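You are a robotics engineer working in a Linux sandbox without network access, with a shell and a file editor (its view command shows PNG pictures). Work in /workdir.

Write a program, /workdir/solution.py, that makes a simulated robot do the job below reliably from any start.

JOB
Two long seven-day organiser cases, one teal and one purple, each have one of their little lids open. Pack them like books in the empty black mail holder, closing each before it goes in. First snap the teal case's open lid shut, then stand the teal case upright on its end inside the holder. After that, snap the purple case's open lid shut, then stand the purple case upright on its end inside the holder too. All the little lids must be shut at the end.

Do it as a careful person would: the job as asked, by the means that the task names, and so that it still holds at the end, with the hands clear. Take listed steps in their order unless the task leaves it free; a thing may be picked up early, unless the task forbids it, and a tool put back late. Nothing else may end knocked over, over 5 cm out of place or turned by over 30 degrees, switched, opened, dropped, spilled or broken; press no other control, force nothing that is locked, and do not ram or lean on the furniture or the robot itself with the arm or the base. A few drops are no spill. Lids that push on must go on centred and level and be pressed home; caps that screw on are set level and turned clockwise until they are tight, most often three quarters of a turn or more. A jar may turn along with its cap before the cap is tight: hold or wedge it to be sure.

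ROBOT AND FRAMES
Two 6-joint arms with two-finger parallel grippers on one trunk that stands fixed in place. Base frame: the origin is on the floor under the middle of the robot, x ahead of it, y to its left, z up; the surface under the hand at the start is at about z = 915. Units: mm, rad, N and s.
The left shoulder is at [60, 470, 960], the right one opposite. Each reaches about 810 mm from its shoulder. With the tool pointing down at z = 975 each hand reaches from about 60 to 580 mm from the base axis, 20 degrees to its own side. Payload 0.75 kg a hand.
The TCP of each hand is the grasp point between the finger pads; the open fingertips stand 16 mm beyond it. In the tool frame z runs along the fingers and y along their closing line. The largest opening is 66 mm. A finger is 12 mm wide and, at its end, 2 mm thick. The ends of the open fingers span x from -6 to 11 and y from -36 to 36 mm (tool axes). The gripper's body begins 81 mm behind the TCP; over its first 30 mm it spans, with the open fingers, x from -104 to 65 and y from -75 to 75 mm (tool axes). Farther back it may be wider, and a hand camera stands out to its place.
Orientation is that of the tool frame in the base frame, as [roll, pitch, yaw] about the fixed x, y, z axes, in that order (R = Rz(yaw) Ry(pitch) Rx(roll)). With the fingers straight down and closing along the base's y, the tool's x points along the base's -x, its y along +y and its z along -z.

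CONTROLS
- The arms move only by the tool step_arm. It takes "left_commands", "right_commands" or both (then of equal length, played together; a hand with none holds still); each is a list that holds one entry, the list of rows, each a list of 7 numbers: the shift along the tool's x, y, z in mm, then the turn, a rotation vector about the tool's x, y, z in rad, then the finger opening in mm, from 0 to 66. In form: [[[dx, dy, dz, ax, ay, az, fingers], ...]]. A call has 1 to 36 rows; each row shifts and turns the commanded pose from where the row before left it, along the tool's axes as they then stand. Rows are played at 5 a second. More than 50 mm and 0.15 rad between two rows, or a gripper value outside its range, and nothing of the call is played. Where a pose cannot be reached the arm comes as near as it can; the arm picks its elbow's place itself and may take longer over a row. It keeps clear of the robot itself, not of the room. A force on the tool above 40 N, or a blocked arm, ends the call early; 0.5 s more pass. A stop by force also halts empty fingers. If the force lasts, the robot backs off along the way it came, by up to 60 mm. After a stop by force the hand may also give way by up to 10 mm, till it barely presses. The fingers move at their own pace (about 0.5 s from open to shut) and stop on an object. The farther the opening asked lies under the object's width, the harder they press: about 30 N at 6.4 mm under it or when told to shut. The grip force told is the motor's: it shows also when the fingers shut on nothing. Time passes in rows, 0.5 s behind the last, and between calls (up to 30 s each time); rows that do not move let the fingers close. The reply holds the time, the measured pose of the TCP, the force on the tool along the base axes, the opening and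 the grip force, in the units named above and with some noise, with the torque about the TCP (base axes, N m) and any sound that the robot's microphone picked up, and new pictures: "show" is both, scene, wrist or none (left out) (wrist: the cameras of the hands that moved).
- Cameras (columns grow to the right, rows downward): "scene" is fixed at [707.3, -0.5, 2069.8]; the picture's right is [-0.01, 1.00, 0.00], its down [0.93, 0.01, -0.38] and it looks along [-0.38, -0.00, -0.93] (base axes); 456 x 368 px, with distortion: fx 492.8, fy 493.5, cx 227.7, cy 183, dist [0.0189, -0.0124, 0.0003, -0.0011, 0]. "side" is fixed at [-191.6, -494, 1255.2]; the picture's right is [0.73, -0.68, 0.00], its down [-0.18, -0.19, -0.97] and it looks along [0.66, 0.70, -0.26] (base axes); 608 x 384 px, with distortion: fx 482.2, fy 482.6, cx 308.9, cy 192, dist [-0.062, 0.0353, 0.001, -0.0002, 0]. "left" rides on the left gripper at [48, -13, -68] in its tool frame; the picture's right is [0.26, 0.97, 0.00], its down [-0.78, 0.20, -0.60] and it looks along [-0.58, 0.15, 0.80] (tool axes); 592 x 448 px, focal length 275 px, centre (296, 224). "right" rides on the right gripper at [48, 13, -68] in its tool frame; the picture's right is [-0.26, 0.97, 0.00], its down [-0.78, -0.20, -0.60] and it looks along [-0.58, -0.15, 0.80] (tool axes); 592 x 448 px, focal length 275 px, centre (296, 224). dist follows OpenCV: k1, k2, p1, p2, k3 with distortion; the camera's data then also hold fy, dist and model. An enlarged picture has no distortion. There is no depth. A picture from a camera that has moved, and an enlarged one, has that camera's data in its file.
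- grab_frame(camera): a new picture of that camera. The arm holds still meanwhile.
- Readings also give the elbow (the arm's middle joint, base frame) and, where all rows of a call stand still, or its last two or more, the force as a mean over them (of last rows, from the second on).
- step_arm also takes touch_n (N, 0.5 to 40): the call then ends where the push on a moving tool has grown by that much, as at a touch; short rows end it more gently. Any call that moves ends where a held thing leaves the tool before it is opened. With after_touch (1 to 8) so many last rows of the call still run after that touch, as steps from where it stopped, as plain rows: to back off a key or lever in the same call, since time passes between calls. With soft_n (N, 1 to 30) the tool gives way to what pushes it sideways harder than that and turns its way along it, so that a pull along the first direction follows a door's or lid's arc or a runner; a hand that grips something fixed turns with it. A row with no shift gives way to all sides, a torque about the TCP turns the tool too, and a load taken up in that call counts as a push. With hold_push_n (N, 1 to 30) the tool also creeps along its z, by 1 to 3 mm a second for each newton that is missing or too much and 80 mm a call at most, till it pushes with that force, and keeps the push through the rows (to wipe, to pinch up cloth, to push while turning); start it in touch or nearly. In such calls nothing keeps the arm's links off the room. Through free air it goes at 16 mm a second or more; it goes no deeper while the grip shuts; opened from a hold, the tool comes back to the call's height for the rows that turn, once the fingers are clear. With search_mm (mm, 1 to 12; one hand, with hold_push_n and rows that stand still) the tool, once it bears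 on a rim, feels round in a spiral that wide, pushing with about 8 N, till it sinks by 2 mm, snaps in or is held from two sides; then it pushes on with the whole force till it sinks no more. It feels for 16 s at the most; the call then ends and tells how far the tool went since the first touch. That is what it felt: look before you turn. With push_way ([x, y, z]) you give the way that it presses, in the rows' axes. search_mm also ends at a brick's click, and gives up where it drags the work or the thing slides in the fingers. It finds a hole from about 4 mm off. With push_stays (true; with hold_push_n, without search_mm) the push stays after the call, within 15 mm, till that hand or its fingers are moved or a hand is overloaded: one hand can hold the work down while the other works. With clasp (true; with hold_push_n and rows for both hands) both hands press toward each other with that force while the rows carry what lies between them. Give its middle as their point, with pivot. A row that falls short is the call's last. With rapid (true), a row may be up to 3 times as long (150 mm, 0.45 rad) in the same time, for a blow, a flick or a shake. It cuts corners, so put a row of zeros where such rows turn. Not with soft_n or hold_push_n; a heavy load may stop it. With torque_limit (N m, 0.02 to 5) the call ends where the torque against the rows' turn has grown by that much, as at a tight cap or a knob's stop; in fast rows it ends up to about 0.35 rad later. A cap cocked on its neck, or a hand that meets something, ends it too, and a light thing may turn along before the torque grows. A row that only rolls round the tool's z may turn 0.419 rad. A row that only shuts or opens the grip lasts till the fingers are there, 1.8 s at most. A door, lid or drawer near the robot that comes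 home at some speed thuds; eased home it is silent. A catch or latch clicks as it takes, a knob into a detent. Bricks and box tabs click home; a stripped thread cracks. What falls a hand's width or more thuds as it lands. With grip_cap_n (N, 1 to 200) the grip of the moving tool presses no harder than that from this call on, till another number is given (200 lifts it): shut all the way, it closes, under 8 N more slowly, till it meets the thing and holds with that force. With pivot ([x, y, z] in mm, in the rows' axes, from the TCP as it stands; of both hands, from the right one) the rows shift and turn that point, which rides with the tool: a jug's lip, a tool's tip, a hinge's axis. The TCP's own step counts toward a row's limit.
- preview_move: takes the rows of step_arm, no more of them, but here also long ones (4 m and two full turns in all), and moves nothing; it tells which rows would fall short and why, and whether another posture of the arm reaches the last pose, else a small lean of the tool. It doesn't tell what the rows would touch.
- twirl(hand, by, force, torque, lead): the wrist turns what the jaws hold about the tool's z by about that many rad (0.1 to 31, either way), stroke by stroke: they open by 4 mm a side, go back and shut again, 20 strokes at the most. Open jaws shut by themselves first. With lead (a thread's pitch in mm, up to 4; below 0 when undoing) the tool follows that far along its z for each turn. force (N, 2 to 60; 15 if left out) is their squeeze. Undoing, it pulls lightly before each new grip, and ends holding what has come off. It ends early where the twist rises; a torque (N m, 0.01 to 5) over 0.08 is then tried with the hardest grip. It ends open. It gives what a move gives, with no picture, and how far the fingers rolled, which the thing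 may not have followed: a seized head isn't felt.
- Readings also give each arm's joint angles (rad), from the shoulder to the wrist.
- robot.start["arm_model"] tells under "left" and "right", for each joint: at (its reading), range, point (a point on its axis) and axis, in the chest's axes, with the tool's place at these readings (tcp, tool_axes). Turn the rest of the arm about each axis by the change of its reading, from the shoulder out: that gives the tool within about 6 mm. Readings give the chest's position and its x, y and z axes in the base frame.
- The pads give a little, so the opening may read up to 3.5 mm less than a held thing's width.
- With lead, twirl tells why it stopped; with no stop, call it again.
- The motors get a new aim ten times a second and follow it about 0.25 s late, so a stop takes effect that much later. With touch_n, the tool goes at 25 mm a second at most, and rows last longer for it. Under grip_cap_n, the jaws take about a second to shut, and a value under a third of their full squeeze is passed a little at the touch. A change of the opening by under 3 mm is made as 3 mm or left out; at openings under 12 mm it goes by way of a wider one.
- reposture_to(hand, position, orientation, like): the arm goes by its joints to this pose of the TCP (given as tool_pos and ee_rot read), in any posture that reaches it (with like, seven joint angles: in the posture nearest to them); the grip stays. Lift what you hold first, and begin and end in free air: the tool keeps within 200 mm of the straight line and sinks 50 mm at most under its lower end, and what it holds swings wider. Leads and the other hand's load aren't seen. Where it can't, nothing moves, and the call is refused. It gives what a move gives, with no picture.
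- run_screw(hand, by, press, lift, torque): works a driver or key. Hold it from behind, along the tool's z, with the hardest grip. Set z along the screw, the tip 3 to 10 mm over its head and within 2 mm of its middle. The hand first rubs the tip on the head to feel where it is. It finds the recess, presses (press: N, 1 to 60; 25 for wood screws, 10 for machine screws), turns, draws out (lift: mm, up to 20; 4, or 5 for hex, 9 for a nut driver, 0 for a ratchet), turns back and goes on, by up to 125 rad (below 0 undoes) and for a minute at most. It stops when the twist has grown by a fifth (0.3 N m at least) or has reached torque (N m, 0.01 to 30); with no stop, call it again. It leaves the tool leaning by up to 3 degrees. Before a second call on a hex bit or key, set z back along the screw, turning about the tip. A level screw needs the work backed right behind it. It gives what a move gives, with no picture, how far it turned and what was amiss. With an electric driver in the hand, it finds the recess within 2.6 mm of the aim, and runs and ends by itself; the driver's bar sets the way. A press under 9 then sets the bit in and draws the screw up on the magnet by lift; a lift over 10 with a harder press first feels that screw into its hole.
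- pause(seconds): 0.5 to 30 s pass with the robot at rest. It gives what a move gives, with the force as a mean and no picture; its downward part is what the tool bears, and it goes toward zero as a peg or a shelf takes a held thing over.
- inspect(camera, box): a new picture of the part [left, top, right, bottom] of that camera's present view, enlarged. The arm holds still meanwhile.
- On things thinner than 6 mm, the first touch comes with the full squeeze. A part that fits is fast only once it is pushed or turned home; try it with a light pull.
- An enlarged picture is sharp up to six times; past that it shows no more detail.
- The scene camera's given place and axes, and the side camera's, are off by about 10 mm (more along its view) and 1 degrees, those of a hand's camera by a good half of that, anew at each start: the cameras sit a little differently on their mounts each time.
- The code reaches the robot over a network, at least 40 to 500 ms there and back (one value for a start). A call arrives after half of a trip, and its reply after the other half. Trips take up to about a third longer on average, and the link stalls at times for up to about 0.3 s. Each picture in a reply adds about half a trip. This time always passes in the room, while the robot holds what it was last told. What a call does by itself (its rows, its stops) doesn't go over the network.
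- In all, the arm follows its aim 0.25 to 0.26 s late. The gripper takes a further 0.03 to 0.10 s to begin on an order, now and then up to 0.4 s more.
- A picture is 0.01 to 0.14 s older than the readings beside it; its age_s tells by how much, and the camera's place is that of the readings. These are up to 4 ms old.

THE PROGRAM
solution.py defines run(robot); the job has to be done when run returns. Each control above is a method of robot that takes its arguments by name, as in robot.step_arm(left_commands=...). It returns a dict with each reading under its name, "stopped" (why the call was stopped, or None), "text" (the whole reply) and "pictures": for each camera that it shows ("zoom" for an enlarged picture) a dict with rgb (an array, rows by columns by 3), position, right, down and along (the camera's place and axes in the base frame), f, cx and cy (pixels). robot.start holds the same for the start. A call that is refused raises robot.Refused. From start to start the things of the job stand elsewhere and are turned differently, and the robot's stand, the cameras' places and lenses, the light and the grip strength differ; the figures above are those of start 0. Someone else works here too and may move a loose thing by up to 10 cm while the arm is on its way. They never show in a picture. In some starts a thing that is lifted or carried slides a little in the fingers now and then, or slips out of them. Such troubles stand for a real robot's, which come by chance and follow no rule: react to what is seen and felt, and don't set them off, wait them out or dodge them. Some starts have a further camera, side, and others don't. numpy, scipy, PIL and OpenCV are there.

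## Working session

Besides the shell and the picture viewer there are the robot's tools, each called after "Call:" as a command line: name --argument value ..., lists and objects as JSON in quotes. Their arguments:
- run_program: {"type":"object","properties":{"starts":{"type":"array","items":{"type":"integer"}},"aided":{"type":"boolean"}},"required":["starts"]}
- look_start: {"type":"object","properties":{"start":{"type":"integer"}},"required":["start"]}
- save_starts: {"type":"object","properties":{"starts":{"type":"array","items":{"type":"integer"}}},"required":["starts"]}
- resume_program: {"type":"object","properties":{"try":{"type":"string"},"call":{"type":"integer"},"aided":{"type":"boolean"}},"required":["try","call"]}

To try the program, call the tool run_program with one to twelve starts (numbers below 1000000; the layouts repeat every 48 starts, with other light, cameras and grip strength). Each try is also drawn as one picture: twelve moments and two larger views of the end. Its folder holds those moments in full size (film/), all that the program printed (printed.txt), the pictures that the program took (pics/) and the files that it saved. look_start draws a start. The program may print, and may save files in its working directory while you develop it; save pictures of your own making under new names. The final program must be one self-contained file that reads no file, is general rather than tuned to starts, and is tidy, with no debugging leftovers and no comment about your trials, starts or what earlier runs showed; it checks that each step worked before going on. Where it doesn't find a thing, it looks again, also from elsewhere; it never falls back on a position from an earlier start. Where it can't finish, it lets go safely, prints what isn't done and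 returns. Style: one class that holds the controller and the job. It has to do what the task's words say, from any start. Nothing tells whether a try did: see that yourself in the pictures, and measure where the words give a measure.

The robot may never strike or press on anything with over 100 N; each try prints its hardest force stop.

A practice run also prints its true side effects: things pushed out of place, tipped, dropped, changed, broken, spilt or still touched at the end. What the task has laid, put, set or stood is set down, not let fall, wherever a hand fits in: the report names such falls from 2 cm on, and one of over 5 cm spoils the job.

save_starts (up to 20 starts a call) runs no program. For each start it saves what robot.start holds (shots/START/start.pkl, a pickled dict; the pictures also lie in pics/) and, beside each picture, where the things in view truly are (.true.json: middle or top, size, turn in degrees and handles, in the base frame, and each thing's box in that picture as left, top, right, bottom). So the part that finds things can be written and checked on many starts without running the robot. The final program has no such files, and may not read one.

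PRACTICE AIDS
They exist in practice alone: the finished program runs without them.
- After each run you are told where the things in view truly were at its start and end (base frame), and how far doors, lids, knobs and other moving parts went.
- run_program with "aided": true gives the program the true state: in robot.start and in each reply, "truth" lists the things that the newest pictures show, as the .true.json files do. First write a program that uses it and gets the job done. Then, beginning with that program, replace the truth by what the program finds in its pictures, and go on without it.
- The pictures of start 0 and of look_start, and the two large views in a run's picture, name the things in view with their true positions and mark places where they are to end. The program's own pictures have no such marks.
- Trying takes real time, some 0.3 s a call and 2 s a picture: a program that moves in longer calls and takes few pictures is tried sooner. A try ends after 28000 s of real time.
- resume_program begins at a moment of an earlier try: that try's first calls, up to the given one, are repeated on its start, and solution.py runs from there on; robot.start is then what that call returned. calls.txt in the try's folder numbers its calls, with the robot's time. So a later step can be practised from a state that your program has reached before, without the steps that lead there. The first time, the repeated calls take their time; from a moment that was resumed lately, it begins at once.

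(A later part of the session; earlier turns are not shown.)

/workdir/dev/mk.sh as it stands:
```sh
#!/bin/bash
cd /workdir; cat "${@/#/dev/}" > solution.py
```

Call:
run_program --starts '[306,324,309,301,302,308,315,325,326,305,314,327]' --aided true

```text
start 306: the program ran to its end; ended at 345 s after 228 calls; force stops 0; side effects: none; picture: runs/016_start306/film.png
truly, at the start (base frame, mm): wednesday lid middle [379.0, -144.0, 971.0], turned to 70.0 degrees (shut 0.0, open 110.0); pill organiser middle [381.0, -156.0, 928.0], turned 7.0 degrees; mail holder top [375.0, -30.0, 919.0], turned 0.0 degrees; spare friday lid middle [313.0, -283.0, 971.0], turned to 70.0 degrees (shut 0.0, open 110.0); pill organiser middle [381.0, -273.0, 928.0], turned 178.0 degrees; sun lotion tube middle [405.0, -415.0, 965.0], turned -155.0 degrees; hand cream tube middle [470.0, -395.0, 982.0], turned -165.0 degrees; craft glue bottle middle [455.0, -500.0, 990.0], turned -180.0 degrees; spare thursday lid middle [347.0, -264.0, 943.0], turned to -0.0 degrees (shut 0.0, open 110.0); spare saturday lid middle [279.0, -261.0, 943.0], turned to -0.0 degrees (shut 0.0, open 110.0); spare wednesday lid middle [381.0, -265.0, 943.0], turned to -0.0 degrees (shut 0.0, open 110.0); spare tuesday lid middle [415.0, -266.0, 943.0], turned to -0.0 degrees (shut 0.0, open 110.0); spare monday lid middle [449.0, -267.0, 943.0], turned to -0.0 degrees (shut 0.0, open 110.0); spare sunday lid middle [483.0, -268.0, 943.0], turned to -0.0 degrees (shut 0.0, open 110.0); sunday lid middle [281.0, -177.0, 943.0], turned to -0.0 degrees (shut 0.0, open 110.0); monday lid middle [315.0, -173.0, 943.0], turned to -0.0 degrees (shut 0.0, open 110.0)
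truly, at the end (base frame, mm): wednesday lid middle [333.0, -36.0, 1038.0], turned to 0.0 degrees (shut 0.0, open 110.0); pill organiser middle [341.0, -21.0, 1038.0], turned -87.0 degrees; mail holder top [375.0, -30.0, 919.0], turned 0.0 degrees; spare friday lid middle [436.0, -37.0, 1106.0], turned to 0.0 degrees (shut 0.0, open 110.0); pill organiser middle [428.0, -21.0, 1038.0], turned 90.0 degrees; thursday lid middle [333.0, -36.0, 1004.0], turned to 0.0 degrees (shut 0.0, open 110.0); friday lid middle [333.0, -36.0, 970.0], turned to 0.0 degrees (shut 0.0, open 110.0); saturday lid middle [333.0, -36.0, 936.0], turned to 0.0 degrees (shut 0.0, open 110.0); tuesday lid middle [333.0, -36.0, 1072.0], turned to 0.0 degrees (shut 0.0, open 110.0); monday lid middle [333.0, -36.0, 1106.0], turned to 0.0 degrees (shut 0.0, open 110.0); sunday lid middle [333.0, -36.0, 1140.0], turned to 0.0 degrees (shut 0.0, open 110.0); mail holder middle [375.0, -30.0, 1040.0], turned 0.0 degrees
truly, parts that move: wednesday lid turns from 0 (shut) to 110 (open) degrees: 70 at the start, -0 to 70.4 on the way, 0 at the end; spare friday lid turns from 0 (shut) to 110 (open) degrees: 70 at the start, -0 to 70 on the way, 0 at the end; spare thursday lid turns from 0 (shut) to 110 (open) degrees: -0 at the start, -0 to -0 on the way, 0 at the end; spare saturday lid turns from 0 (shut) to 110 (open) degrees: -0 at the start, -0 to -0 on the way, 0 at the end; spare wednesday lid turns from 0 (shut) to 110 (open) degrees: -0 at the start, -0 to -0 on the way, 0 at the end; spare tuesday lid turns from 0 (shut) to 110 (open) degrees: -0 at the start, -0 to -0 on the way, 0 at the end; spare monday lid turns from 0 (shut) to 110 (open) degrees: -0 at the start, -0 to -0 on the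 way, 0 at the end; spare sunday lid turns from 0 (shut) to 110 (open) degrees: -0 at the start, -0 to -0 on the way, 0 at the end
setback: the right arm fell short

start 324: the simulator could not run this start; take another

start 309: the simulator could not run this start; take another

start 301: the program ran to its end; ended at 358 s after 255 calls; force stops 0; side effects: none; picture: runs/016_start301/film.png
truly, at the start (base frame, mm): wednesday lid middle [400.0, -33.0, 971.0], turned to 70.0 degrees (shut 0.0, open 110.0); pill organiser middle [400.0, -20.0, 928.0], turned -180.0 degrees; mail holder top [375.0, 120.0, 919.0], turned 0.0 degrees; spare friday lid middle [394.0, -113.0, 971.0], turned to 70.0 degrees (shut 0.0, open 110.0); pill organiser middle [463.0, -122.0, 928.0], turned 162.0 degrees; mail holder middle [375.0, 120.0, 1040.0], turned 0.0 degrees; sun lotion tube middle [405.0, -265.0, 965.0], turned -155.0 degrees; spare saturday lid middle [369.0, -82.0, 943.0], turned to -0.0 degrees (shut 0.0, open 110.0); spare thursday lid middle [433.0, -104.0, 943.0], turned to -0.0 degrees (shut 0.0, open 110.0); hand cream tube middle [470.0, -245.0, 982.0], turned -165.0 degrees; thursday lid middle [366.0, -12.0, 943.0], turned to -0.0 degrees (shut 0.0, open 110.0); tuesday lid middle [434.0, -12.0, 943.0], turned to -0.0 degrees (shut 0.0, open 110.0); friday lid middle [332.0, -12.0, 943.0], turned to -0.0 degrees (shut 0.0, open 110.0); monday lid middle [468.0, -12.0, 943.0], turned to -0.0 degrees (shut 0.0, open 110.0); spare wednesday lid middle [466.0, -114.0, 943.0], turned to -0.0 degrees (shut 0.0, open 110.0); saturday lid middle [298.0, -12.0, 943.0], turned to -0.0 degrees (shut 0.0, open 110.0)
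truly, at the end (base frame, mm): wednesday lid middle [322.0, 129.0, 1038.0], turned to 0.0 degrees (shut 0.0, open 110.0); pill organiser middle [306.0, 121.0, 1038.0], turned 96.0 degrees; mail holder top [375.0, 121.0, 919.0], turned 0.0 degrees; spare friday lid middle [404.0, 117.0, 1106.0], turned to -0.0 degrees (shut 0.0, open 110.0); pill organiser middle [396.0, 132.0, 1038.0], turned 98.0 degrees; friday lid middle [322.0, 129.0, 1106.0], turned to 0.0 degrees (shut 0.0, open 110.0); saturday lid middle [322.0, 129.0, 1140.0], turned to 0.0 degrees (shut 0.0, open 110.0); thursday lid middle [322.0, 129.0, 1072.0], turned to 0.0 degrees (shut 0.0, open 110.0); tuesday lid middle [322.0, 129.0, 1004.0], turned to 0.0 degrees (shut 0.0, open 110.0); monday lid middle [322.0, 129.0, 970.0], turned to 0.0 degrees (shut 0.0, open 110.0)
truly, parts that move: wednesday lid turns from 0 (shut) to 110 (open) degrees: 70 at the start, -0 to 70 on the way, 0 at the end; spare friday lid turns from 0 (shut) to 110 (open) degrees: 70 at the start, -0 to 70 on the way, -0 at the end; spare saturday lid turns from 0 (shut) to 110 (open) degrees: -0 at the start, -0 to -0 on the way, 0 at the end; spare thursday lid turns from 0 (shut) to 110 (open) degrees: -0 at the start, -0 to -0 on the way, 0 at the end; thursday lid turns from 0 (shut) to 110 (open) degrees: -0 at the start, -0 to -0 on the way, 0 at the end; tuesday lid turns from 0 (shut) to 110 (open) degrees: -0 at the start, -0 to -0 on the way, 0 at the end; friday lid turns from 0 (shut) to 110 (open) degrees: -0 at the start, -0 to -0 on the way, 0 at the end; monday lid turns from 0 (shut) to 110 (open) degrees: -0 at the start, -0 to -0 on the way, 0 at the end
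setback: the teal case has slipped out of the fingers

start 302: the program ran to its end; ended at 451 s after 287 calls; force stops 0; side effects: none; picture: runs/016_start302/film.png
truly, at the start (base frame, mm): wednesday lid middle [472.0, -96.0, 971.0], turned to 70.0 degrees (shut 0.0, open 110.0); pill organiser middle [475.0, -108.0, 928.0], turned 15.0 degrees; mail holder top [375.0, 20.0, 919.0], turned 0.0 degrees; spare friday lid middle [297.0, -224.0, 971.0], turned to 70.0 degrees (shut 0.0, open 110.0); pill organiser middle [366.0, -224.0, 928.0], turned 169.0 degrees; spare thursday lid middle [334.0, -210.0, 943.0], turned to -0.0 degrees (shut 0.0, open 110.0); sun lotion tube middle [405.0, -365.0, 965.0], turned -155.0 degrees; spare saturday lid middle [267.0, -197.0, 943.0], turned to -0.0 degrees (shut 0.0, open 110.0); spare wednesday lid middle [367.0, -216.0, 943.0], turned to -0.0 degrees (shut 0.0, open 110.0); spare tuesday lid middle [401.0, -223.0, 943.0], turned to -0.0 degrees (shut 0.0, open 110.0); hand cream tube middle [470.0, -345.0, 982.0], turned -165.0 degrees; spare monday lid middle [434.0, -229.0, 943.0], turned to -0.0 degrees (shut 0.0, open 110.0); sunday lid middle [378.0, -142.0, 943.0], turned to -0.0 degrees (shut 0.0, open 110.0); craft glue bottle middle [455.0, -450.0, 990.0], turned 180.0 degrees; spare sunday lid middle [468.0, -235.0, 943.0], turned to -0.0 degrees (shut 0.0, open 110.0); monday lid middle [411.0, -133.0, 943.0], turned to -0.0 degrees (shut 0.0, open 110.0)
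truly, at the end (base frame, mm): wednesday lid middle [337.0, 14.0, 1038.0], turned to 0.0 degrees (shut 0.0, open 110.0); pill organiser middle [344.0, 29.0, 1038.0], turned -88.0 degrees; spare friday lid middle [433.0, 16.0, 1106.0], turned to 0.0 degrees (shut 0.0, open 110.0); pill organiser middle [425.0, 31.0, 1038.0], turned 90.0 degrees; monday lid middle [337.0, 14.0, 1106.0], turned to 0.0 degrees (shut 0.0, open 110.0); sunday lid middle [337.0, 14.0, 1140.0], turned to 0.0 degrees (shut 0.0, open 110.0); tuesday lid middle [337.0, 14.0, 1072.0], turned to 0.0 degrees (shut 0.0, open 110.0); thursday lid middle [337.0, 14.0, 1004.0], turned to 0.0 degrees (shut 0.0, open 110.0); friday lid middle [337.0, 14.0, 970.0], turned to -0.0 degrees (shut 0.0, open 110.0)
truly, parts that move: wednesday lid turns from 0 (shut) to 110 (open) degrees: 70 at the start, -0 to 70 on the way, 0 at the end; spare friday lid turns from 0 (shut) to 110 (open) degrees: 70 at the start, -0 to 70 on the way, 0 at the end; spare thursday lid turns from 0 (shut) to 110 (open) degrees: -0 at the start, -0 to -0 on the way, 0 at the end; spare saturday lid turns from 0 (shut) to 110 (open) degrees: -0 at the start, -0 to -0 on the way, 0 at the end; spare wednesday lid turns from 0 (shut) to 110 (open) degrees: -0 at the start, -0 to -0 on the way, 0 at the end; spare tuesday lid turns from 0 (shut) to 110 (open) degrees: -0 at the start, -0 to -0 on the way, 0 at the end; spare monday lid turns from 0 (shut) to 110 (open) degrees: -0 at the start, -0 to -0 on the way, 0 at the end; sunday lid turns from 0 (shut) to 110 (open) degrees: -0 at the start, -0 to -0 on the way, 0 at the end

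start 308: the program ran to its end; ended at 365 s after 224 calls; force stops 0; side effects: none; picture: runs/016_start308/film.png
truly, at the start (base frame, mm): wednesday lid middle [394.0, -92.0, 971.0], turned to 70.0 degrees (shut 0.0, open 110.0); pill organiser middle [392.0, -104.0, 928.0], turned -11.0 degrees; mail holder top [375.0, 20.0, 919.0], turned 0.0 degrees; spare friday lid middle [340.0, -222.0, 971.0], turned to 70.0 degrees (shut 0.0, open 110.0); pill organiser middle [409.0, -220.0, 928.0], turned 171.0 degrees; spare saturday lid middle [310.0, -196.0, 943.0], turned to -0.0 degrees (shut 0.0, open 110.0); spare thursday lid middle [377.0, -207.0, 943.0], turned to -0.0 degrees (shut 0.0, open 110.0); spare wednesday lid middle [410.0, -212.0, 943.0], turned to -0.0 degrees (shut 0.0, open 110.0); sunday lid middle [290.0, -93.0, 943.0], turned to -0.0 degrees (shut 0.0, open 110.0); monday lid middle [324.0, -99.0, 943.0], turned to -0.0 degrees (shut 0.0, open 110.0); tuesday lid middle [357.0, -106.0, 943.0], turned to -0.0 degrees (shut 0.0, open 110.0); spare tuesday lid middle [444.0, -217.0, 943.0], turned to -0.0 degrees (shut 0.0, open 110.0); sun lotion tube middle [405.0, -365.0, 965.0], turned -155.0 degrees; thursday lid middle [424.0, -118.0, 943.0], turned to -0.0 degrees (shut 0.0, open 110.0); spare monday lid middle [477.0, -223.0, 943.0], turned to -0.0 degrees (shut 0.0, open 110.0); hand cream tube middle [470.0, -345.0, 982.0], turned -165.0 degrees
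truly, at the end (base frame, mm): wednesday lid middle [346.0, 13.0, 1038.0], turned to 0.0 degrees (shut 0.0, open 110.0); pill organiser middle [338.0, 28.0, 1038.0], turned 89.0 degrees; spare friday lid middle [439.0, 14.0, 1106.0], turned to 0.0 degrees (shut 0.0, open 110.0); pill organiser middle [431.0, 30.0, 1038.0], turned 90.0 degrees; friday lid middle [346.0, 13.0, 1106.0], turned to 0.0 degrees (shut 0.0, open 110.0); saturday lid middle [346.0, 13.0, 1140.0], turned to -0.0 degrees (shut 0.0, open 110.0); thursday lid middle [346.0, 13.0, 1072.0], turned to 0.0 degrees (shut 0.0, open 110.0)
truly, parts that move: wednesday lid turns from 0 (shut) to 110 (open) degrees: 70 at the start, -0 to 70 on the way, 0 at the end; spare friday lid turns from 0 (shut) to 110 (open) degrees: 70 at the start, -0 to 70 on the way, 0 at the end; spare saturday lid turns from 0 (shut) to 110 (open) degrees: -0 at the start, -0 to -0 on the way, 0 at the end; spare thursday lid turns from 0 (shut) to 110 (open) degrees: -0 at the start, -0 to -0 on the way, 0 at the end; spare wednesday lid turns from 0 (shut) to 110 (open) degrees: -0 at the start, -0 to -0 on the way, 0 at the end; sunday lid turns from 0 (shut) to 110 (open) degrees: -0 at the start, -0 to -0 on the way, -0 at the end; monday lid turns from 0 (shut) to 110 (open) degrees: -0 at the start, -0 to -0 on the way, 0 at the end; tuesday lid turns from 0 (shut) to 110 (open) degrees: -0 at the start, -0 to -0 on the way, 0 at the end
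setback: the holder has been moved

start 315: the program ran to its end; ended at 365 s after 244 calls; force stops 0; side effects: none; picture: runs/016_start315/film.png
truly, at the start (base frame, mm): wednesday lid middle [509.0, -90.0, 971.0], turned to 70.0 degrees (shut 0.0, open 110.0); pill organiser middle [511.0, -77.0, 928.0], turned 172.0 degrees; mail holder top [375.0, 20.0, 919.0], turned 0.0 degrees; spare friday lid middle [417.0, -259.0, 971.0], turned to 70.0 degrees (shut 0.0, open 110.0); pill organiser middle [468.0, -212.0, 928.0], turned -148.0 degrees; spare saturday lid middle [377.0, -259.0, 943.0], turned to -0.0 degrees (shut 0.0, open 110.0); sun lotion tube middle [405.0, -365.0, 965.0], turned -155.0 degrees; hand cream tube middle [470.0, -345.0, 982.0], turned -165.0 degrees; spare thursday lid middle [435.0, -223.0, 943.0], turned to -0.0 degrees (shut 0.0, open 110.0); spare wednesday lid middle [464.0, -205.0, 943.0], turned to -0.0 degrees (shut 0.0, open 110.0); craft glue bottle middle [455.0, -450.0, 990.0], turned 180.0 degrees; spare tuesday lid middle [492.0, -187.0, 943.0], turned to -0.0 degrees (shut 0.0, open 110.0); spare monday lid middle [521.0, -169.0, 943.0], turned to -0.0 degrees (shut 0.0, open 110.0); saturday lid middle [411.0, -55.0, 943.0], turned to -0.0 degrees (shut 0.0, open 110.0); friday lid middle [445.0, -60.0, 943.0], turned to -0.0 degrees (shut 0.0, open 110.0); spare sunday lid middle [550.0, -151.0, 943.0], turned to -0.0 degrees (shut 0.0, open 110.0)
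truly, at the end (base frame, mm): wednesday lid middle [337.0, 15.0, 1038.0], turned to 0.0 degrees (shut 0.0, open 110.0); pill organiser middle [346.0, 31.0, 1038.0], turned -88.0 degrees; spare friday lid middle [430.0, 14.0, 970.0], turned to 0.0 degrees (shut 0.0, open 110.0); pill organiser middle [436.0, 31.0, 1038.0], turned -89.0 degrees; sunday lid middle [337.0, 15.0, 1140.0], turned to 0.0 degrees (shut 0.0, open 110.0); monday lid middle [337.0, 15.0, 1106.0], turned to 0.0 degrees (shut 0.0, open 110.0); tuesday lid middle [337.0, 15.0, 1072.0], turned to 0.0 degrees (shut 0.0, open 110.0)
truly, parts that move: wednesday lid turns from 0 (shut) to 110 (open) degrees: 70 at the start, -0 to 70.1 on the way, 0 at the end; spare friday lid turns from 0 (shut) to 110 (open) degrees: 70 at the start, -0 to 70.1 on the way, 0 at the end; spare saturday lid turns from 0 (shut) to 110 (open) degrees: -0 at the start, -0 to -0 on the way, 0 at the end; spare thursday lid turns from 0 (shut) to 110 (open) degrees: -0 at the start, -0 to -0 on the way, 0 at the end; spare wednesday lid turns from 0 (shut) to 110 (open) degrees: -0 at the start, -0 to -0 on the way, 0 at the end; spare tuesday lid turns from 0 (shut) to 110 (open) degrees: -0 at the start, -0 to -0 on the way, 0 at the end; spare monday lid turns from 0 (shut) to 110 (open) degrees: -0 at the start, -0 to -0 on the way, 0 at the end; saturday lid turns from 0 (shut) to 110 (open) degrees: -0 at the start, -0 to -0 on the way, 0 at the end

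start 325: the program ran to its end; ended at 520 s after 237 calls; force stops 1, the hardest at 40 N; side effects: none; picture: runs/016_start325/film.png
truly, at the start (base frame, mm): wednesday lid middle [404.0, 44.0, 971.0], turned to 70.0 degrees (shut 0.0, open 110.0); pill organiser middle [404.0, 32.0, 928.0], turned 1.0 degrees; mail holder top [375.0, 120.0, 919.0], turned 0.0 degrees; spare friday lid middle [332.0, -143.0, 971.0], turned to 70.0 degrees (shut 0.0, open 110.0); pill organiser middle [400.0, -130.0, 928.0], turned 180.0 degrees; mail holder middle [375.0, 120.0, 1040.0], turned 0.0 degrees; spare saturday lid middle [298.0, -122.0, 943.0], turned to -0.0 degrees (shut 0.0, open 110.0); sunday lid middle [302.0, 21.0, 943.0], turned to -0.0 degrees (shut 0.0, open 110.0); spare thursday lid middle [366.0, -122.0, 943.0], turned to -0.0 degrees (shut 0.0, open 110.0); monday lid middle [336.0, 22.0, 943.0], turned to -0.0 degrees (shut 0.0, open 110.0); tuesday lid middle [370.0, 23.0, 943.0], turned to -0.0 degrees (shut 0.0, open 110.0); spare wednesday lid middle [400.0, -122.0, 943.0], turned to -0.0 degrees (shut 0.0, open 110.0); spare tuesday lid middle [434.0, -122.0, 943.0], turned to -0.0 degrees (shut 0.0, open 110.0); thursday lid middle [438.0, 25.0, 943.0], turned to -0.0 degrees (shut 0.0, open 110.0); sun lotion tube middle [405.0, -265.0, 965.0], turned -155.0 degrees; spare monday lid middle [468.0, -122.0, 943.0], turned to -0.0 degrees (shut 0.0, open 110.0)
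truly, at the end (base frame, mm): wednesday lid middle [426.0, 115.0, 1038.0], turned to -0.0 degrees (shut 0.0, open 110.0); pill organiser middle [435.0, 131.0, 1038.0], turned -88.0 degrees; mail holder top [375.0, 120.0, 919.0], turned 0.0 degrees; spare friday lid middle [345.0, 114.0, 1106.0], turned to 0.0 degrees (shut 0.0, open 110.0); pill organiser middle [337.0, 129.0, 1038.0], turned 90.0 degrees; spare saturday lid middle [345.0, 114.0, 1140.0], turned to 0.0 degrees (shut 0.0, open 110.0); spare thursday lid middle [345.0, 114.0, 1072.0], turned to -0.0 degrees (shut 0.0, open 110.0); spare wednesday lid middle [345.0, 114.0, 1038.0], turned to -0.0 degrees (shut 0.0, open 110.0); spare tuesday lid middle [345.0, 114.0, 1004.0], turned to 0.0 degrees (shut 0.0, open 110.0)
truly, parts that move: wednesday lid turns from 0 (shut) to 110 (open) degrees: 70 at the start, -0 to 70.2 on the way, -0 at the end; spare friday lid turns from 0 (shut) to 110 (open) degrees: 70 at the start, -0 to 70 on the way, 0 at the end; spare saturday lid turns from 0 (shut) to 110 (open) degrees: -0 at the start, -0 to -0 on the way, 0 at the end; sunday lid turns from 0 (shut) to 110 (open) degrees: -0 at the start, -0 to -0 on the way, 0 at the end; spare thursday lid turns from 0 (shut) to 110 (open) degrees: -0 at the start, -0 to -0 on the way, -0 at the end; monday lid turns from 0 (shut) to 110 (open) degrees: -0 at the start, -0 to -0 on the way, 0 at the end; tuesday lid turns from 0 (shut) to 110 (open) degrees: -0 at the start, -0 to -0 on the way, -0 at the end; spare wednesday lid turns from 0 (shut) to 110 (open) degrees: -0 at the start, -0 to -0 on the way, -0 at the end
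setback: the right arm has met something

start 326: the program ran to its end; ended at 447 s after 256 calls; force stops 1, the hardest at 40 N; side effects: none; picture: runs/016_start326/film.png
truly, at the start (base frame, mm): wednesday lid middle [434.0, -85.0, 971.0], turned to 70.0 degrees (shut 0.0, open 110.0); pill organiser middle [435.0, -97.0, 928.0], turned 5.0 degrees; mail holder top [375.0, 20.0, 919.0], turned 0.0 degrees; spare friday lid middle [465.0, -226.0, 971.0], turned to 70.0 degrees (shut 0.0, open 110.0); pill organiser middle [397.0, -215.0, 928.0], turned -19.0 degrees; spare sunday lid middle [298.0, -189.0, 943.0], turned to -0.0 degrees (shut 0.0, open 110.0); spare monday lid middle [330.0, -200.0, 943.0], turned to -0.0 degrees (shut 0.0, open 110.0); spare tuesday lid middle [362.0, -212.0, 943.0], turned to -0.0 degrees (shut 0.0, open 110.0); spare wednesday lid middle [394.0, -223.0, 943.0], turned to -0.0 degrees (shut 0.0, open 110.0); sunday lid middle [334.0, -114.0, 943.0], turned to -0.0 degrees (shut 0.0, open 110.0); monday lid middle [368.0, -111.0, 943.0], turned to -0.0 degrees (shut 0.0, open 110.0); spare thursday lid middle [426.0, -234.0, 943.0], turned to -0.0 degrees (shut 0.0, open 110.0); tuesday lid middle [402.0, -108.0, 943.0], turned to -0.0 degrees (shut 0.0, open 110.0); sun lotion tube middle [405.0, -365.0, 965.0], turned -155.0 degrees; hand cream tube middle [470.0, -345.0, 982.0], turned -165.0 degrees; spare saturday lid middle [491.0, -256.0, 943.0], turned to -0.0 degrees (shut 0.0, open 110.0)
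truly, at the end (base frame, mm): wednesday lid middle [434.0, 12.0, 1038.0], turned to 0.0 degrees (shut 0.0, open 110.0); pill organiser middle [428.0, 28.0, 1038.0], turned 90.0 degrees; mail holder top [375.0, 20.0, 919.0], turned 0.0 degrees; spare friday lid middle [336.0, 11.0, 970.0], turned to 0.0 degrees (shut 0.0, open 110.0); pill organiser middle [347.0, 24.0, 1038.0], turned -87.0 degrees
truly, parts that move: wednesday lid turns from 0 (shut) to 110 (open) degrees: 70 at the start, -0 to 70.4 on the way, 0 at the end; spare friday lid turns from 0 (shut) to 110 (open) degrees: 70 at the start, -0 to 70 on the way, 0 at the end; spare sunday lid turns from 0 (shut) to 110 (open) degrees: -0 at the start, -0 to -0 on the way, 0 at the end; spare monday lid turns from 0 (shut) to 110 (open) degrees: -0 at the start, -0 to -0 on the way, 0 at the end; spare tuesday lid turns from 0 (shut) to 110 (open) degrees: -0 at the start, -0 to -0 on the way, 0 at the end; spare wednesday lid turns from 0 (shut) to 110 (open) degrees: -0 at the start, -0 to -0 on the way, 0 at the end; sunday lid turns from 0 (shut) to 110 (open) degrees: -0 at the start, -0 to -0 on the way, 0 at the end; monday lid turns from 0 (shut) to 110 (open) degrees: -0 at the start, -0 to -0 on the way, 0 at the end
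setback: the right arm has met something

start 305: the program ran to its end; ended at 705 s after 485 calls; force stops 0; side effects: none; picture: runs/016_start305/film.png
truly, at the start (base frame, mm): wednesday lid middle [366.0, 227.0, 971.0], turned to 70.0 degrees (shut 0.0, open 110.0); pill organiser middle [371.0, 216.0, 928.0], turned 24.0 degrees; mail holder top [286.0, 315.0, 919.0], turned 45.0 degrees; spare friday lid middle [498.0, 193.0, 971.0], turned to 70.0 degrees (shut 0.0, open 110.0); pill organiser middle [465.0, 132.0, 928.0], turned 51.0 degrees; mail holder middle [286.0, 315.0, 1040.0], turned 45.0 degrees; tuesday lid middle [343.0, 195.0, 943.0], turned to -0.0 degrees (shut 0.0, open 110.0); monday lid middle [312.0, 181.0, 943.0], turned to -0.0 degrees (shut 0.0, open 110.0); sunday lid middle [281.0, 167.0, 943.0], turned to -0.0 degrees (shut 0.0, open 110.0); thursday lid middle [406.0, 222.0, 943.0], turned to -0.0 degrees (shut 0.0, open 110.0); friday lid middle [437.0, 235.0, 943.0], turned to -0.0 degrees (shut 0.0, open 110.0); saturday lid middle [468.0, 249.0, 943.0], turned to -0.0 degrees (shut 0.0, open 110.0); spare thursday lid middle [492.0, 153.0, 943.0], turned to -0.0 degrees (shut 0.0, open 110.0); spare wednesday lid middle [471.0, 127.0, 943.0], turned to -0.0 degrees (shut 0.0, open 110.0); spare tuesday lid middle [449.0, 101.0, 943.0], turned to -0.0 degrees (shut 0.0, open 110.0); spare saturday lid middle [536.0, 206.0, 943.0], turned to -0.0 degrees (shut 0.0, open 110.0)
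truly, at the end (base frame, mm): wednesday lid middle [271.0, 272.0, 1038.0], turned to 0.0 degrees (shut 0.0, open 110.0); pill organiser middle [266.0, 289.0, 1038.0], turned -43.0 degrees; mail holder top [286.0, 315.0, 919.0], turned 45.0 degrees; spare friday lid middle [335.0, 342.0, 970.0], turned to 0.0 degrees (shut 0.0, open 110.0); pill organiser middle [330.0, 358.0, 1038.0], turned -43.0 degrees; monday lid middle [271.0, 272.0, 1106.0], turned to 0.0 degrees (shut 0.0, open 110.0); sunday lid middle [271.0, 272.0, 1140.0], turned to 0.0 degrees (shut 0.0, open 110.0); tuesday lid middle [271.0, 272.0, 1072.0], turned to 0.0 degrees (shut 0.0, open 110.0); thursday lid middle [271.0, 272.0, 1004.0], turned to 0.0 degrees (shut 0.0, open 110.0); mail holder middle [286.0, 315.0, 1040.0], turned 45.0 degrees; friday lid middle [271.0, 272.0, 970.0], turned to 0.0 degrees (shut 0.0, open 110.0); saturday lid middle [271.0, 272.0, 936.0], turned to 0.0 degrees (shut 0.0, open 110.0); spare monday lid middle [335.0, 342.0, 1106.0], turned to 0.0 degrees (shut 0.0, open 110.0); spare sunday lid middle [335.0, 342.0, 1140.0], turned to 0.0 degrees (shut 0.0, open 110.0); spare tuesday lid middle [335.0, 342.0, 1072.0], turned to 0.0 degrees (shut 0.0, open 110.0); spare wednesday lid middle [335.0, 342.0, 1038.0], turned to 0.0 degrees (shut 0.0, open 110.0)
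truly, parts that move: wednesday lid turns from 0 (shut) to 110 (open) degrees: 70 at the start, -0 to 70 on the way, 0 at the end; spare friday lid turns from 0 (shut) to 110 (open) degrees: 70 at the start, -0 to 70 on the way, 0 at the end; tuesday lid turns from 0 (shut) to 110 (open) degrees: -0 at the start, -0 to -0 on the way, 0 at the end; monday lid turns from 0 (shut) to 110 (open) degrees: -0 at the start, -0 to -0 on the way, 0 at the end; sunday lid turns from 0 (shut) to 110 (open) degrees: -0 at the start, -0 to -0 on the way, 0 at the end; thursday lid turns from 0 (shut) to 110 (open) degrees: -0 at the start, -0 to -0 on the way, 0 at the end; friday lid turns from 0 (shut) to 110 (open) degrees: -0 at the start, -0 to -0 on the way, 0 at the end; saturday lid turns from 0 (shut) to 110 (open) degrees: -0 at the start, -0 to -0 on the way, 0 at the end
setback: the purple case is not seen where it should be

start 314: the program ran to its end; ended at 624 s after 412 calls; force stops 0; side effects: none; picture: runs/016_start314/film.png
truly, at the start (base frame, mm): wednesday lid middle [412.0, 224.0, 971.0], turned to 70.0 degrees (shut 0.0, open 110.0); pill organiser middle [403.0, 233.0, 928.0], turned -135.0 degrees; mail holder top [286.0, 315.0, 919.0], turned 45.0 degrees; spare friday lid middle [476.0, 191.0, 971.0], turned to 70.0 degrees (shut 0.0, open 110.0); pill organiser middle [452.0, 127.0, 928.0], turned 59.0 degrees; mail holder middle [286.0, 315.0, 1040.0], turned 45.0 degrees; thursday lid middle [373.0, 215.0, 943.0], turned to -0.0 degrees (shut 0.0, open 110.0); friday lid middle [349.0, 191.0, 943.0], turned to -0.0 degrees (shut 0.0, open 110.0); tuesday lid middle [421.0, 263.0, 943.0], turned to -0.0 degrees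 (shut 0.0, open 110.0); saturday lid middle [325.0, 167.0, 943.0], turned to -0.0 degrees (shut 0.0, open 110.0); monday lid middle [445.0, 287.0, 943.0], turned to -0.0 degrees (shut 0.0, open 110.0); sunday lid middle [469.0, 311.0, 943.0], turned to -0.0 degrees (shut 0.0, open 110.0); spare saturday lid middle [512.0, 210.0, 943.0], turned to -0.0 degrees (shut 0.0, open 110.0); spare thursday lid middle [476.0, 151.0, 943.0], turned to -0.0 degrees (shut 0.0, open 110.0); spare wednesday lid middle [459.0, 122.0, 943.0], turned to -0.0 degrees (shut 0.0, open 110.0); spare tuesday lid middle [441.0, 93.0, 943.0], turned to -0.0 degrees (shut 0.0, open 110.0)
truly, at the end (base frame, mm): wednesday lid middle [339.0, 347.0, 1038.0], turned to 0.0 degrees (shut 0.0, open 110.0); pill organiser middle [322.0, 352.0, 1038.0], turned 139.0 degrees; mail holder top [286.0, 315.0, 919.0], turned 45.0 degrees; spare friday lid middle [253.0, 258.0, 970.0], turned to 0.0 degrees (shut 0.0, open 110.0); pill organiser middle [247.0, 274.0, 1038.0], turned -38.0 degrees; spare monday lid middle [253.0, 258.0, 1106.0], turned to 0.0 degrees (shut 0.0, open 110.0); spare sunday lid middle [253.0, 258.0, 1140.0], turned to 0.0 degrees (shut 0.0, open 110.0); spare tuesday lid middle [253.0, 258.0, 1072.0], turned to 0.0 degrees (shut 0.0, open 110.0); spare wednesday lid middle [253.0, 258.0, 1038.0], turned to 0.0 degrees (shut 0.0, open 110.0); spare thursday lid middle [253.0, 258.0, 1004.0], turned to 0.0 degrees (shut 0.0, open 110.0); mail holder middle [286.0, 315.0, 1040.0], turned 45.0 degrees; spare saturday lid middle [253.0, 258.0, 936.0], turned to 0.0 degrees (shut 0.0, open 110.0); friday lid middle [339.0, 347.0, 1106.0], turned to 0.0 degrees (shut 0.0, open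 110.0); saturday lid middle [339.0, 347.0, 1140.0], turned to 0.0 degrees (shut 0.0, open 110.0); thursday lid middle [339.0, 347.0, 1072.0], turned to 0.0 degrees (shut 0.0, open 110.0); tuesday lid middle [339.0, 347.0, 1004.0], turned to 0.0 degrees (shut 0.0, open 110.0)
truly, parts that move: wednesday lid turns from 0 (shut) to 110 (open) degrees: 70 at the start, -0 to 70 on the way, 0 at the end; spare friday lid turns from 0 (shut) to 110 (open) degrees: 70 at the start, -0 to 70 on the way, 0 at the end; thursday lid turns from 0 (shut) to 110 (open) degrees: -0 at the start, -0 to -0 on the way, 0 at the end; friday lid turns from 0 (shut) to 110 (open) degrees: -0 at the start, -0 to -0 on the way, 0 at the end; tuesday lid turns from 0 (shut) to 110 (open) degrees: -0 at the start, -0 to -0 on the way, 0 at the end; saturday lid turns from 0 (shut) to 110 (open) degrees: -0 at the start, -0 to -0 on the way, 0 at the end; monday lid turns from 0 (shut) to 110 (open) degrees: -0 at the start, -0 to -0 on the way, 0 at the end; sunday lid turns from 0 (shut) to 110 (open) degrees: -0 at the start, -0 to -0 on the way, 0 at the end

start 327: the program ran to its end; ended at 359 s after 222 calls; force stops 0; side effects: none; picture: runs/016_start327/film.png
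truly, at the start (base frame, mm): wednesday lid middle [509.0, 48.0, 971.0], turned to 70.0 degrees (shut 0.0, open 110.0); pill organiser middle [497.0, 53.0, 928.0], turned -112.0 degrees; mail holder top [322.0, 67.0, 919.0], turned 45.0 degrees; spare friday lid middle [477.0, -149.0, 971.0], turned to 70.0 degrees (shut 0.0, open 110.0); pill organiser middle [516.0, -92.0, 928.0], turned -135.0 degrees; mail holder middle [322.0, 67.0, 1040.0], turned 45.0 degrees; spare saturday lid middle [438.0, -158.0, 943.0], turned to -0.0 degrees (shut 0.0, open 110.0); monday lid middle [515.0, 119.0, 943.0], turned to -0.0 degrees (shut 0.0, open 110.0); sunday lid middle [528.0, 151.0, 943.0], turned to -0.0 degrees (shut 0.0, open 110.0); tuesday lid middle [502.0, 88.0, 943.0], turned to -0.0 degrees (shut 0.0, open 110.0); saturday lid middle [451.0, -38.0, 943.0], turned to -0.0 degrees (shut 0.0, open 110.0); supper plan note middle [562.0, 364.0, 1100.0], turned -45.0 degrees; leaf magnet middle [559.0, 361.0, 1213.0], turned -45.0 degrees; thursday lid middle [477.0, 25.0, 943.0], turned to -0.0 degrees (shut 0.0, open 110.0); spare thursday lid middle [486.0, -110.0, 943.0], turned to -0.0 degrees (shut 0.0, open 110.0); friday lid middle [464.0, -7.0, 943.0], turned to -0.0 degrees (shut 0.0, open 110.0)
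truly, at the end (base frame, mm): wednesday lid middle [347.0, 84.0, 1038.0], turned to 0.0 degrees (shut 0.0, open 110.0); pill organiser middle [333.0, 94.0, 1038.0], turned 144.0 degrees; mail holder top [322.0, 67.0, 919.0], turned 45.0 degrees; spare friday lid middle [292.0, 18.0, 1106.0], turned to 0.0 degrees (shut 0.0, open 110.0); pill organiser middle [276.0, 23.0, 1038.0], turned 142.0 degrees; spare saturday lid middle [292.0, 18.0, 1140.0], turned to 0.0 degrees (shut 0.0, open 110.0); spare thursday lid middle [292.0, 18.0, 1072.0], turned to 0.0 degrees (shut 0.0, open 110.0); spare wednesday lid middle [292.0, 18.0, 1038.0], turned to 0.0 degrees (shut 0.0, open 110.0); spare tuesday lid middle [292.0, 18.0, 1004.0], turned to 0.0 degrees (shut 0.0, open 110.0); mail holder middle [322.0, 67.0, 1040.0], turned 45.0 degrees; saturday lid middle [347.0, 84.0, 1140.0], turned to 0.0 degrees (shut 0.0, open 110.0); friday lid middle [347.0, 84.0, 1106.0], turned to 0.0 degrees (shut 0.0, open 110.0); thursday lid middle [347.0, 84.0, 1072.0], turned to 0.0 degrees (shut 0.0, open 110.0); spare monday lid middle [292.0, 18.0, 970.0], turned to 0.0 degrees (shut 0.0, open 110.0); tuesday lid middle [347.0, 84.0, 1004.0], turned to 0.0 degrees (shut 0.0, open 110.0); spare sunday lid middle [292.0, 18.0, 936.0], turned to 0.0 degrees (shut 0.0, open 110.0)
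truly, parts that move: wednesday lid turns from 0 (shut) to 110 (open) degrees: 70 at the start, -0 to 70 on the way, 0 at the end; spare friday lid turns from 0 (shut) to 110 (open) degrees: 70 at the start, -0 to 70 on the way, 0 at the end; spare saturday lid turns from 0 (shut) to 110 (open) degrees: -0 at the start, -0 to -0 on the way, 0 at the end; monday lid turns from 0 (shut) to 110 (open) degrees: -0 at the start, -0 to -0 on the way, 0 at the end; sunday lid turns from 0 (shut) to 110 (open) degrees: -0 at the start, -0 to -0 on the way, 0 at the end; tuesday lid turns from 0 (shut) to 110 (open) degrees: -0 at the start, -0 to -0 on the way, 0 at the end; saturday lid turns from 0 (shut) to 110 (open) degrees: -0 at the start, -0 to -0 on the way, 0 at the end; thursday lid turns from 0 (shut) to 110 (open) degrees: -0 at the start, -0 to -0 on the way, 0 at the end
```

```bash
cd /workdir; ls; ls runs | tail -30; wc -l src/*.py; cat src/mk.sh
```

```text
dev
pics
runs
shots
solution.py
src
start0
013_start1
014_start171
014_start49
014_start51
014_start55
014_start56
014_start60
014_start64
014_start81
014_start88
015_start242
015_start250
015_start255
015_start263
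015_start264
015_start267
015_start268
015_start275
015_start277
015_start285
016_start301
016_start302
016_start305
016_start306
016_start308
016_start314
016_start315
016_start325
016_start326
016_start327
  318 src/geometry.py
  701 src/job.py
  447 src/planning.py
  451 src/vision.py
 1917 total
#!/bin/bash
# mk.sh [trace]
cd /workdir; cat src/geometry.py src/vision.py src/planning.py src/job.py > solution.py
for x in "$@"; do cat dev/$x.py >> solution.py; done
python -c "compile(open('solution.py').read(),'s','exec')"
```

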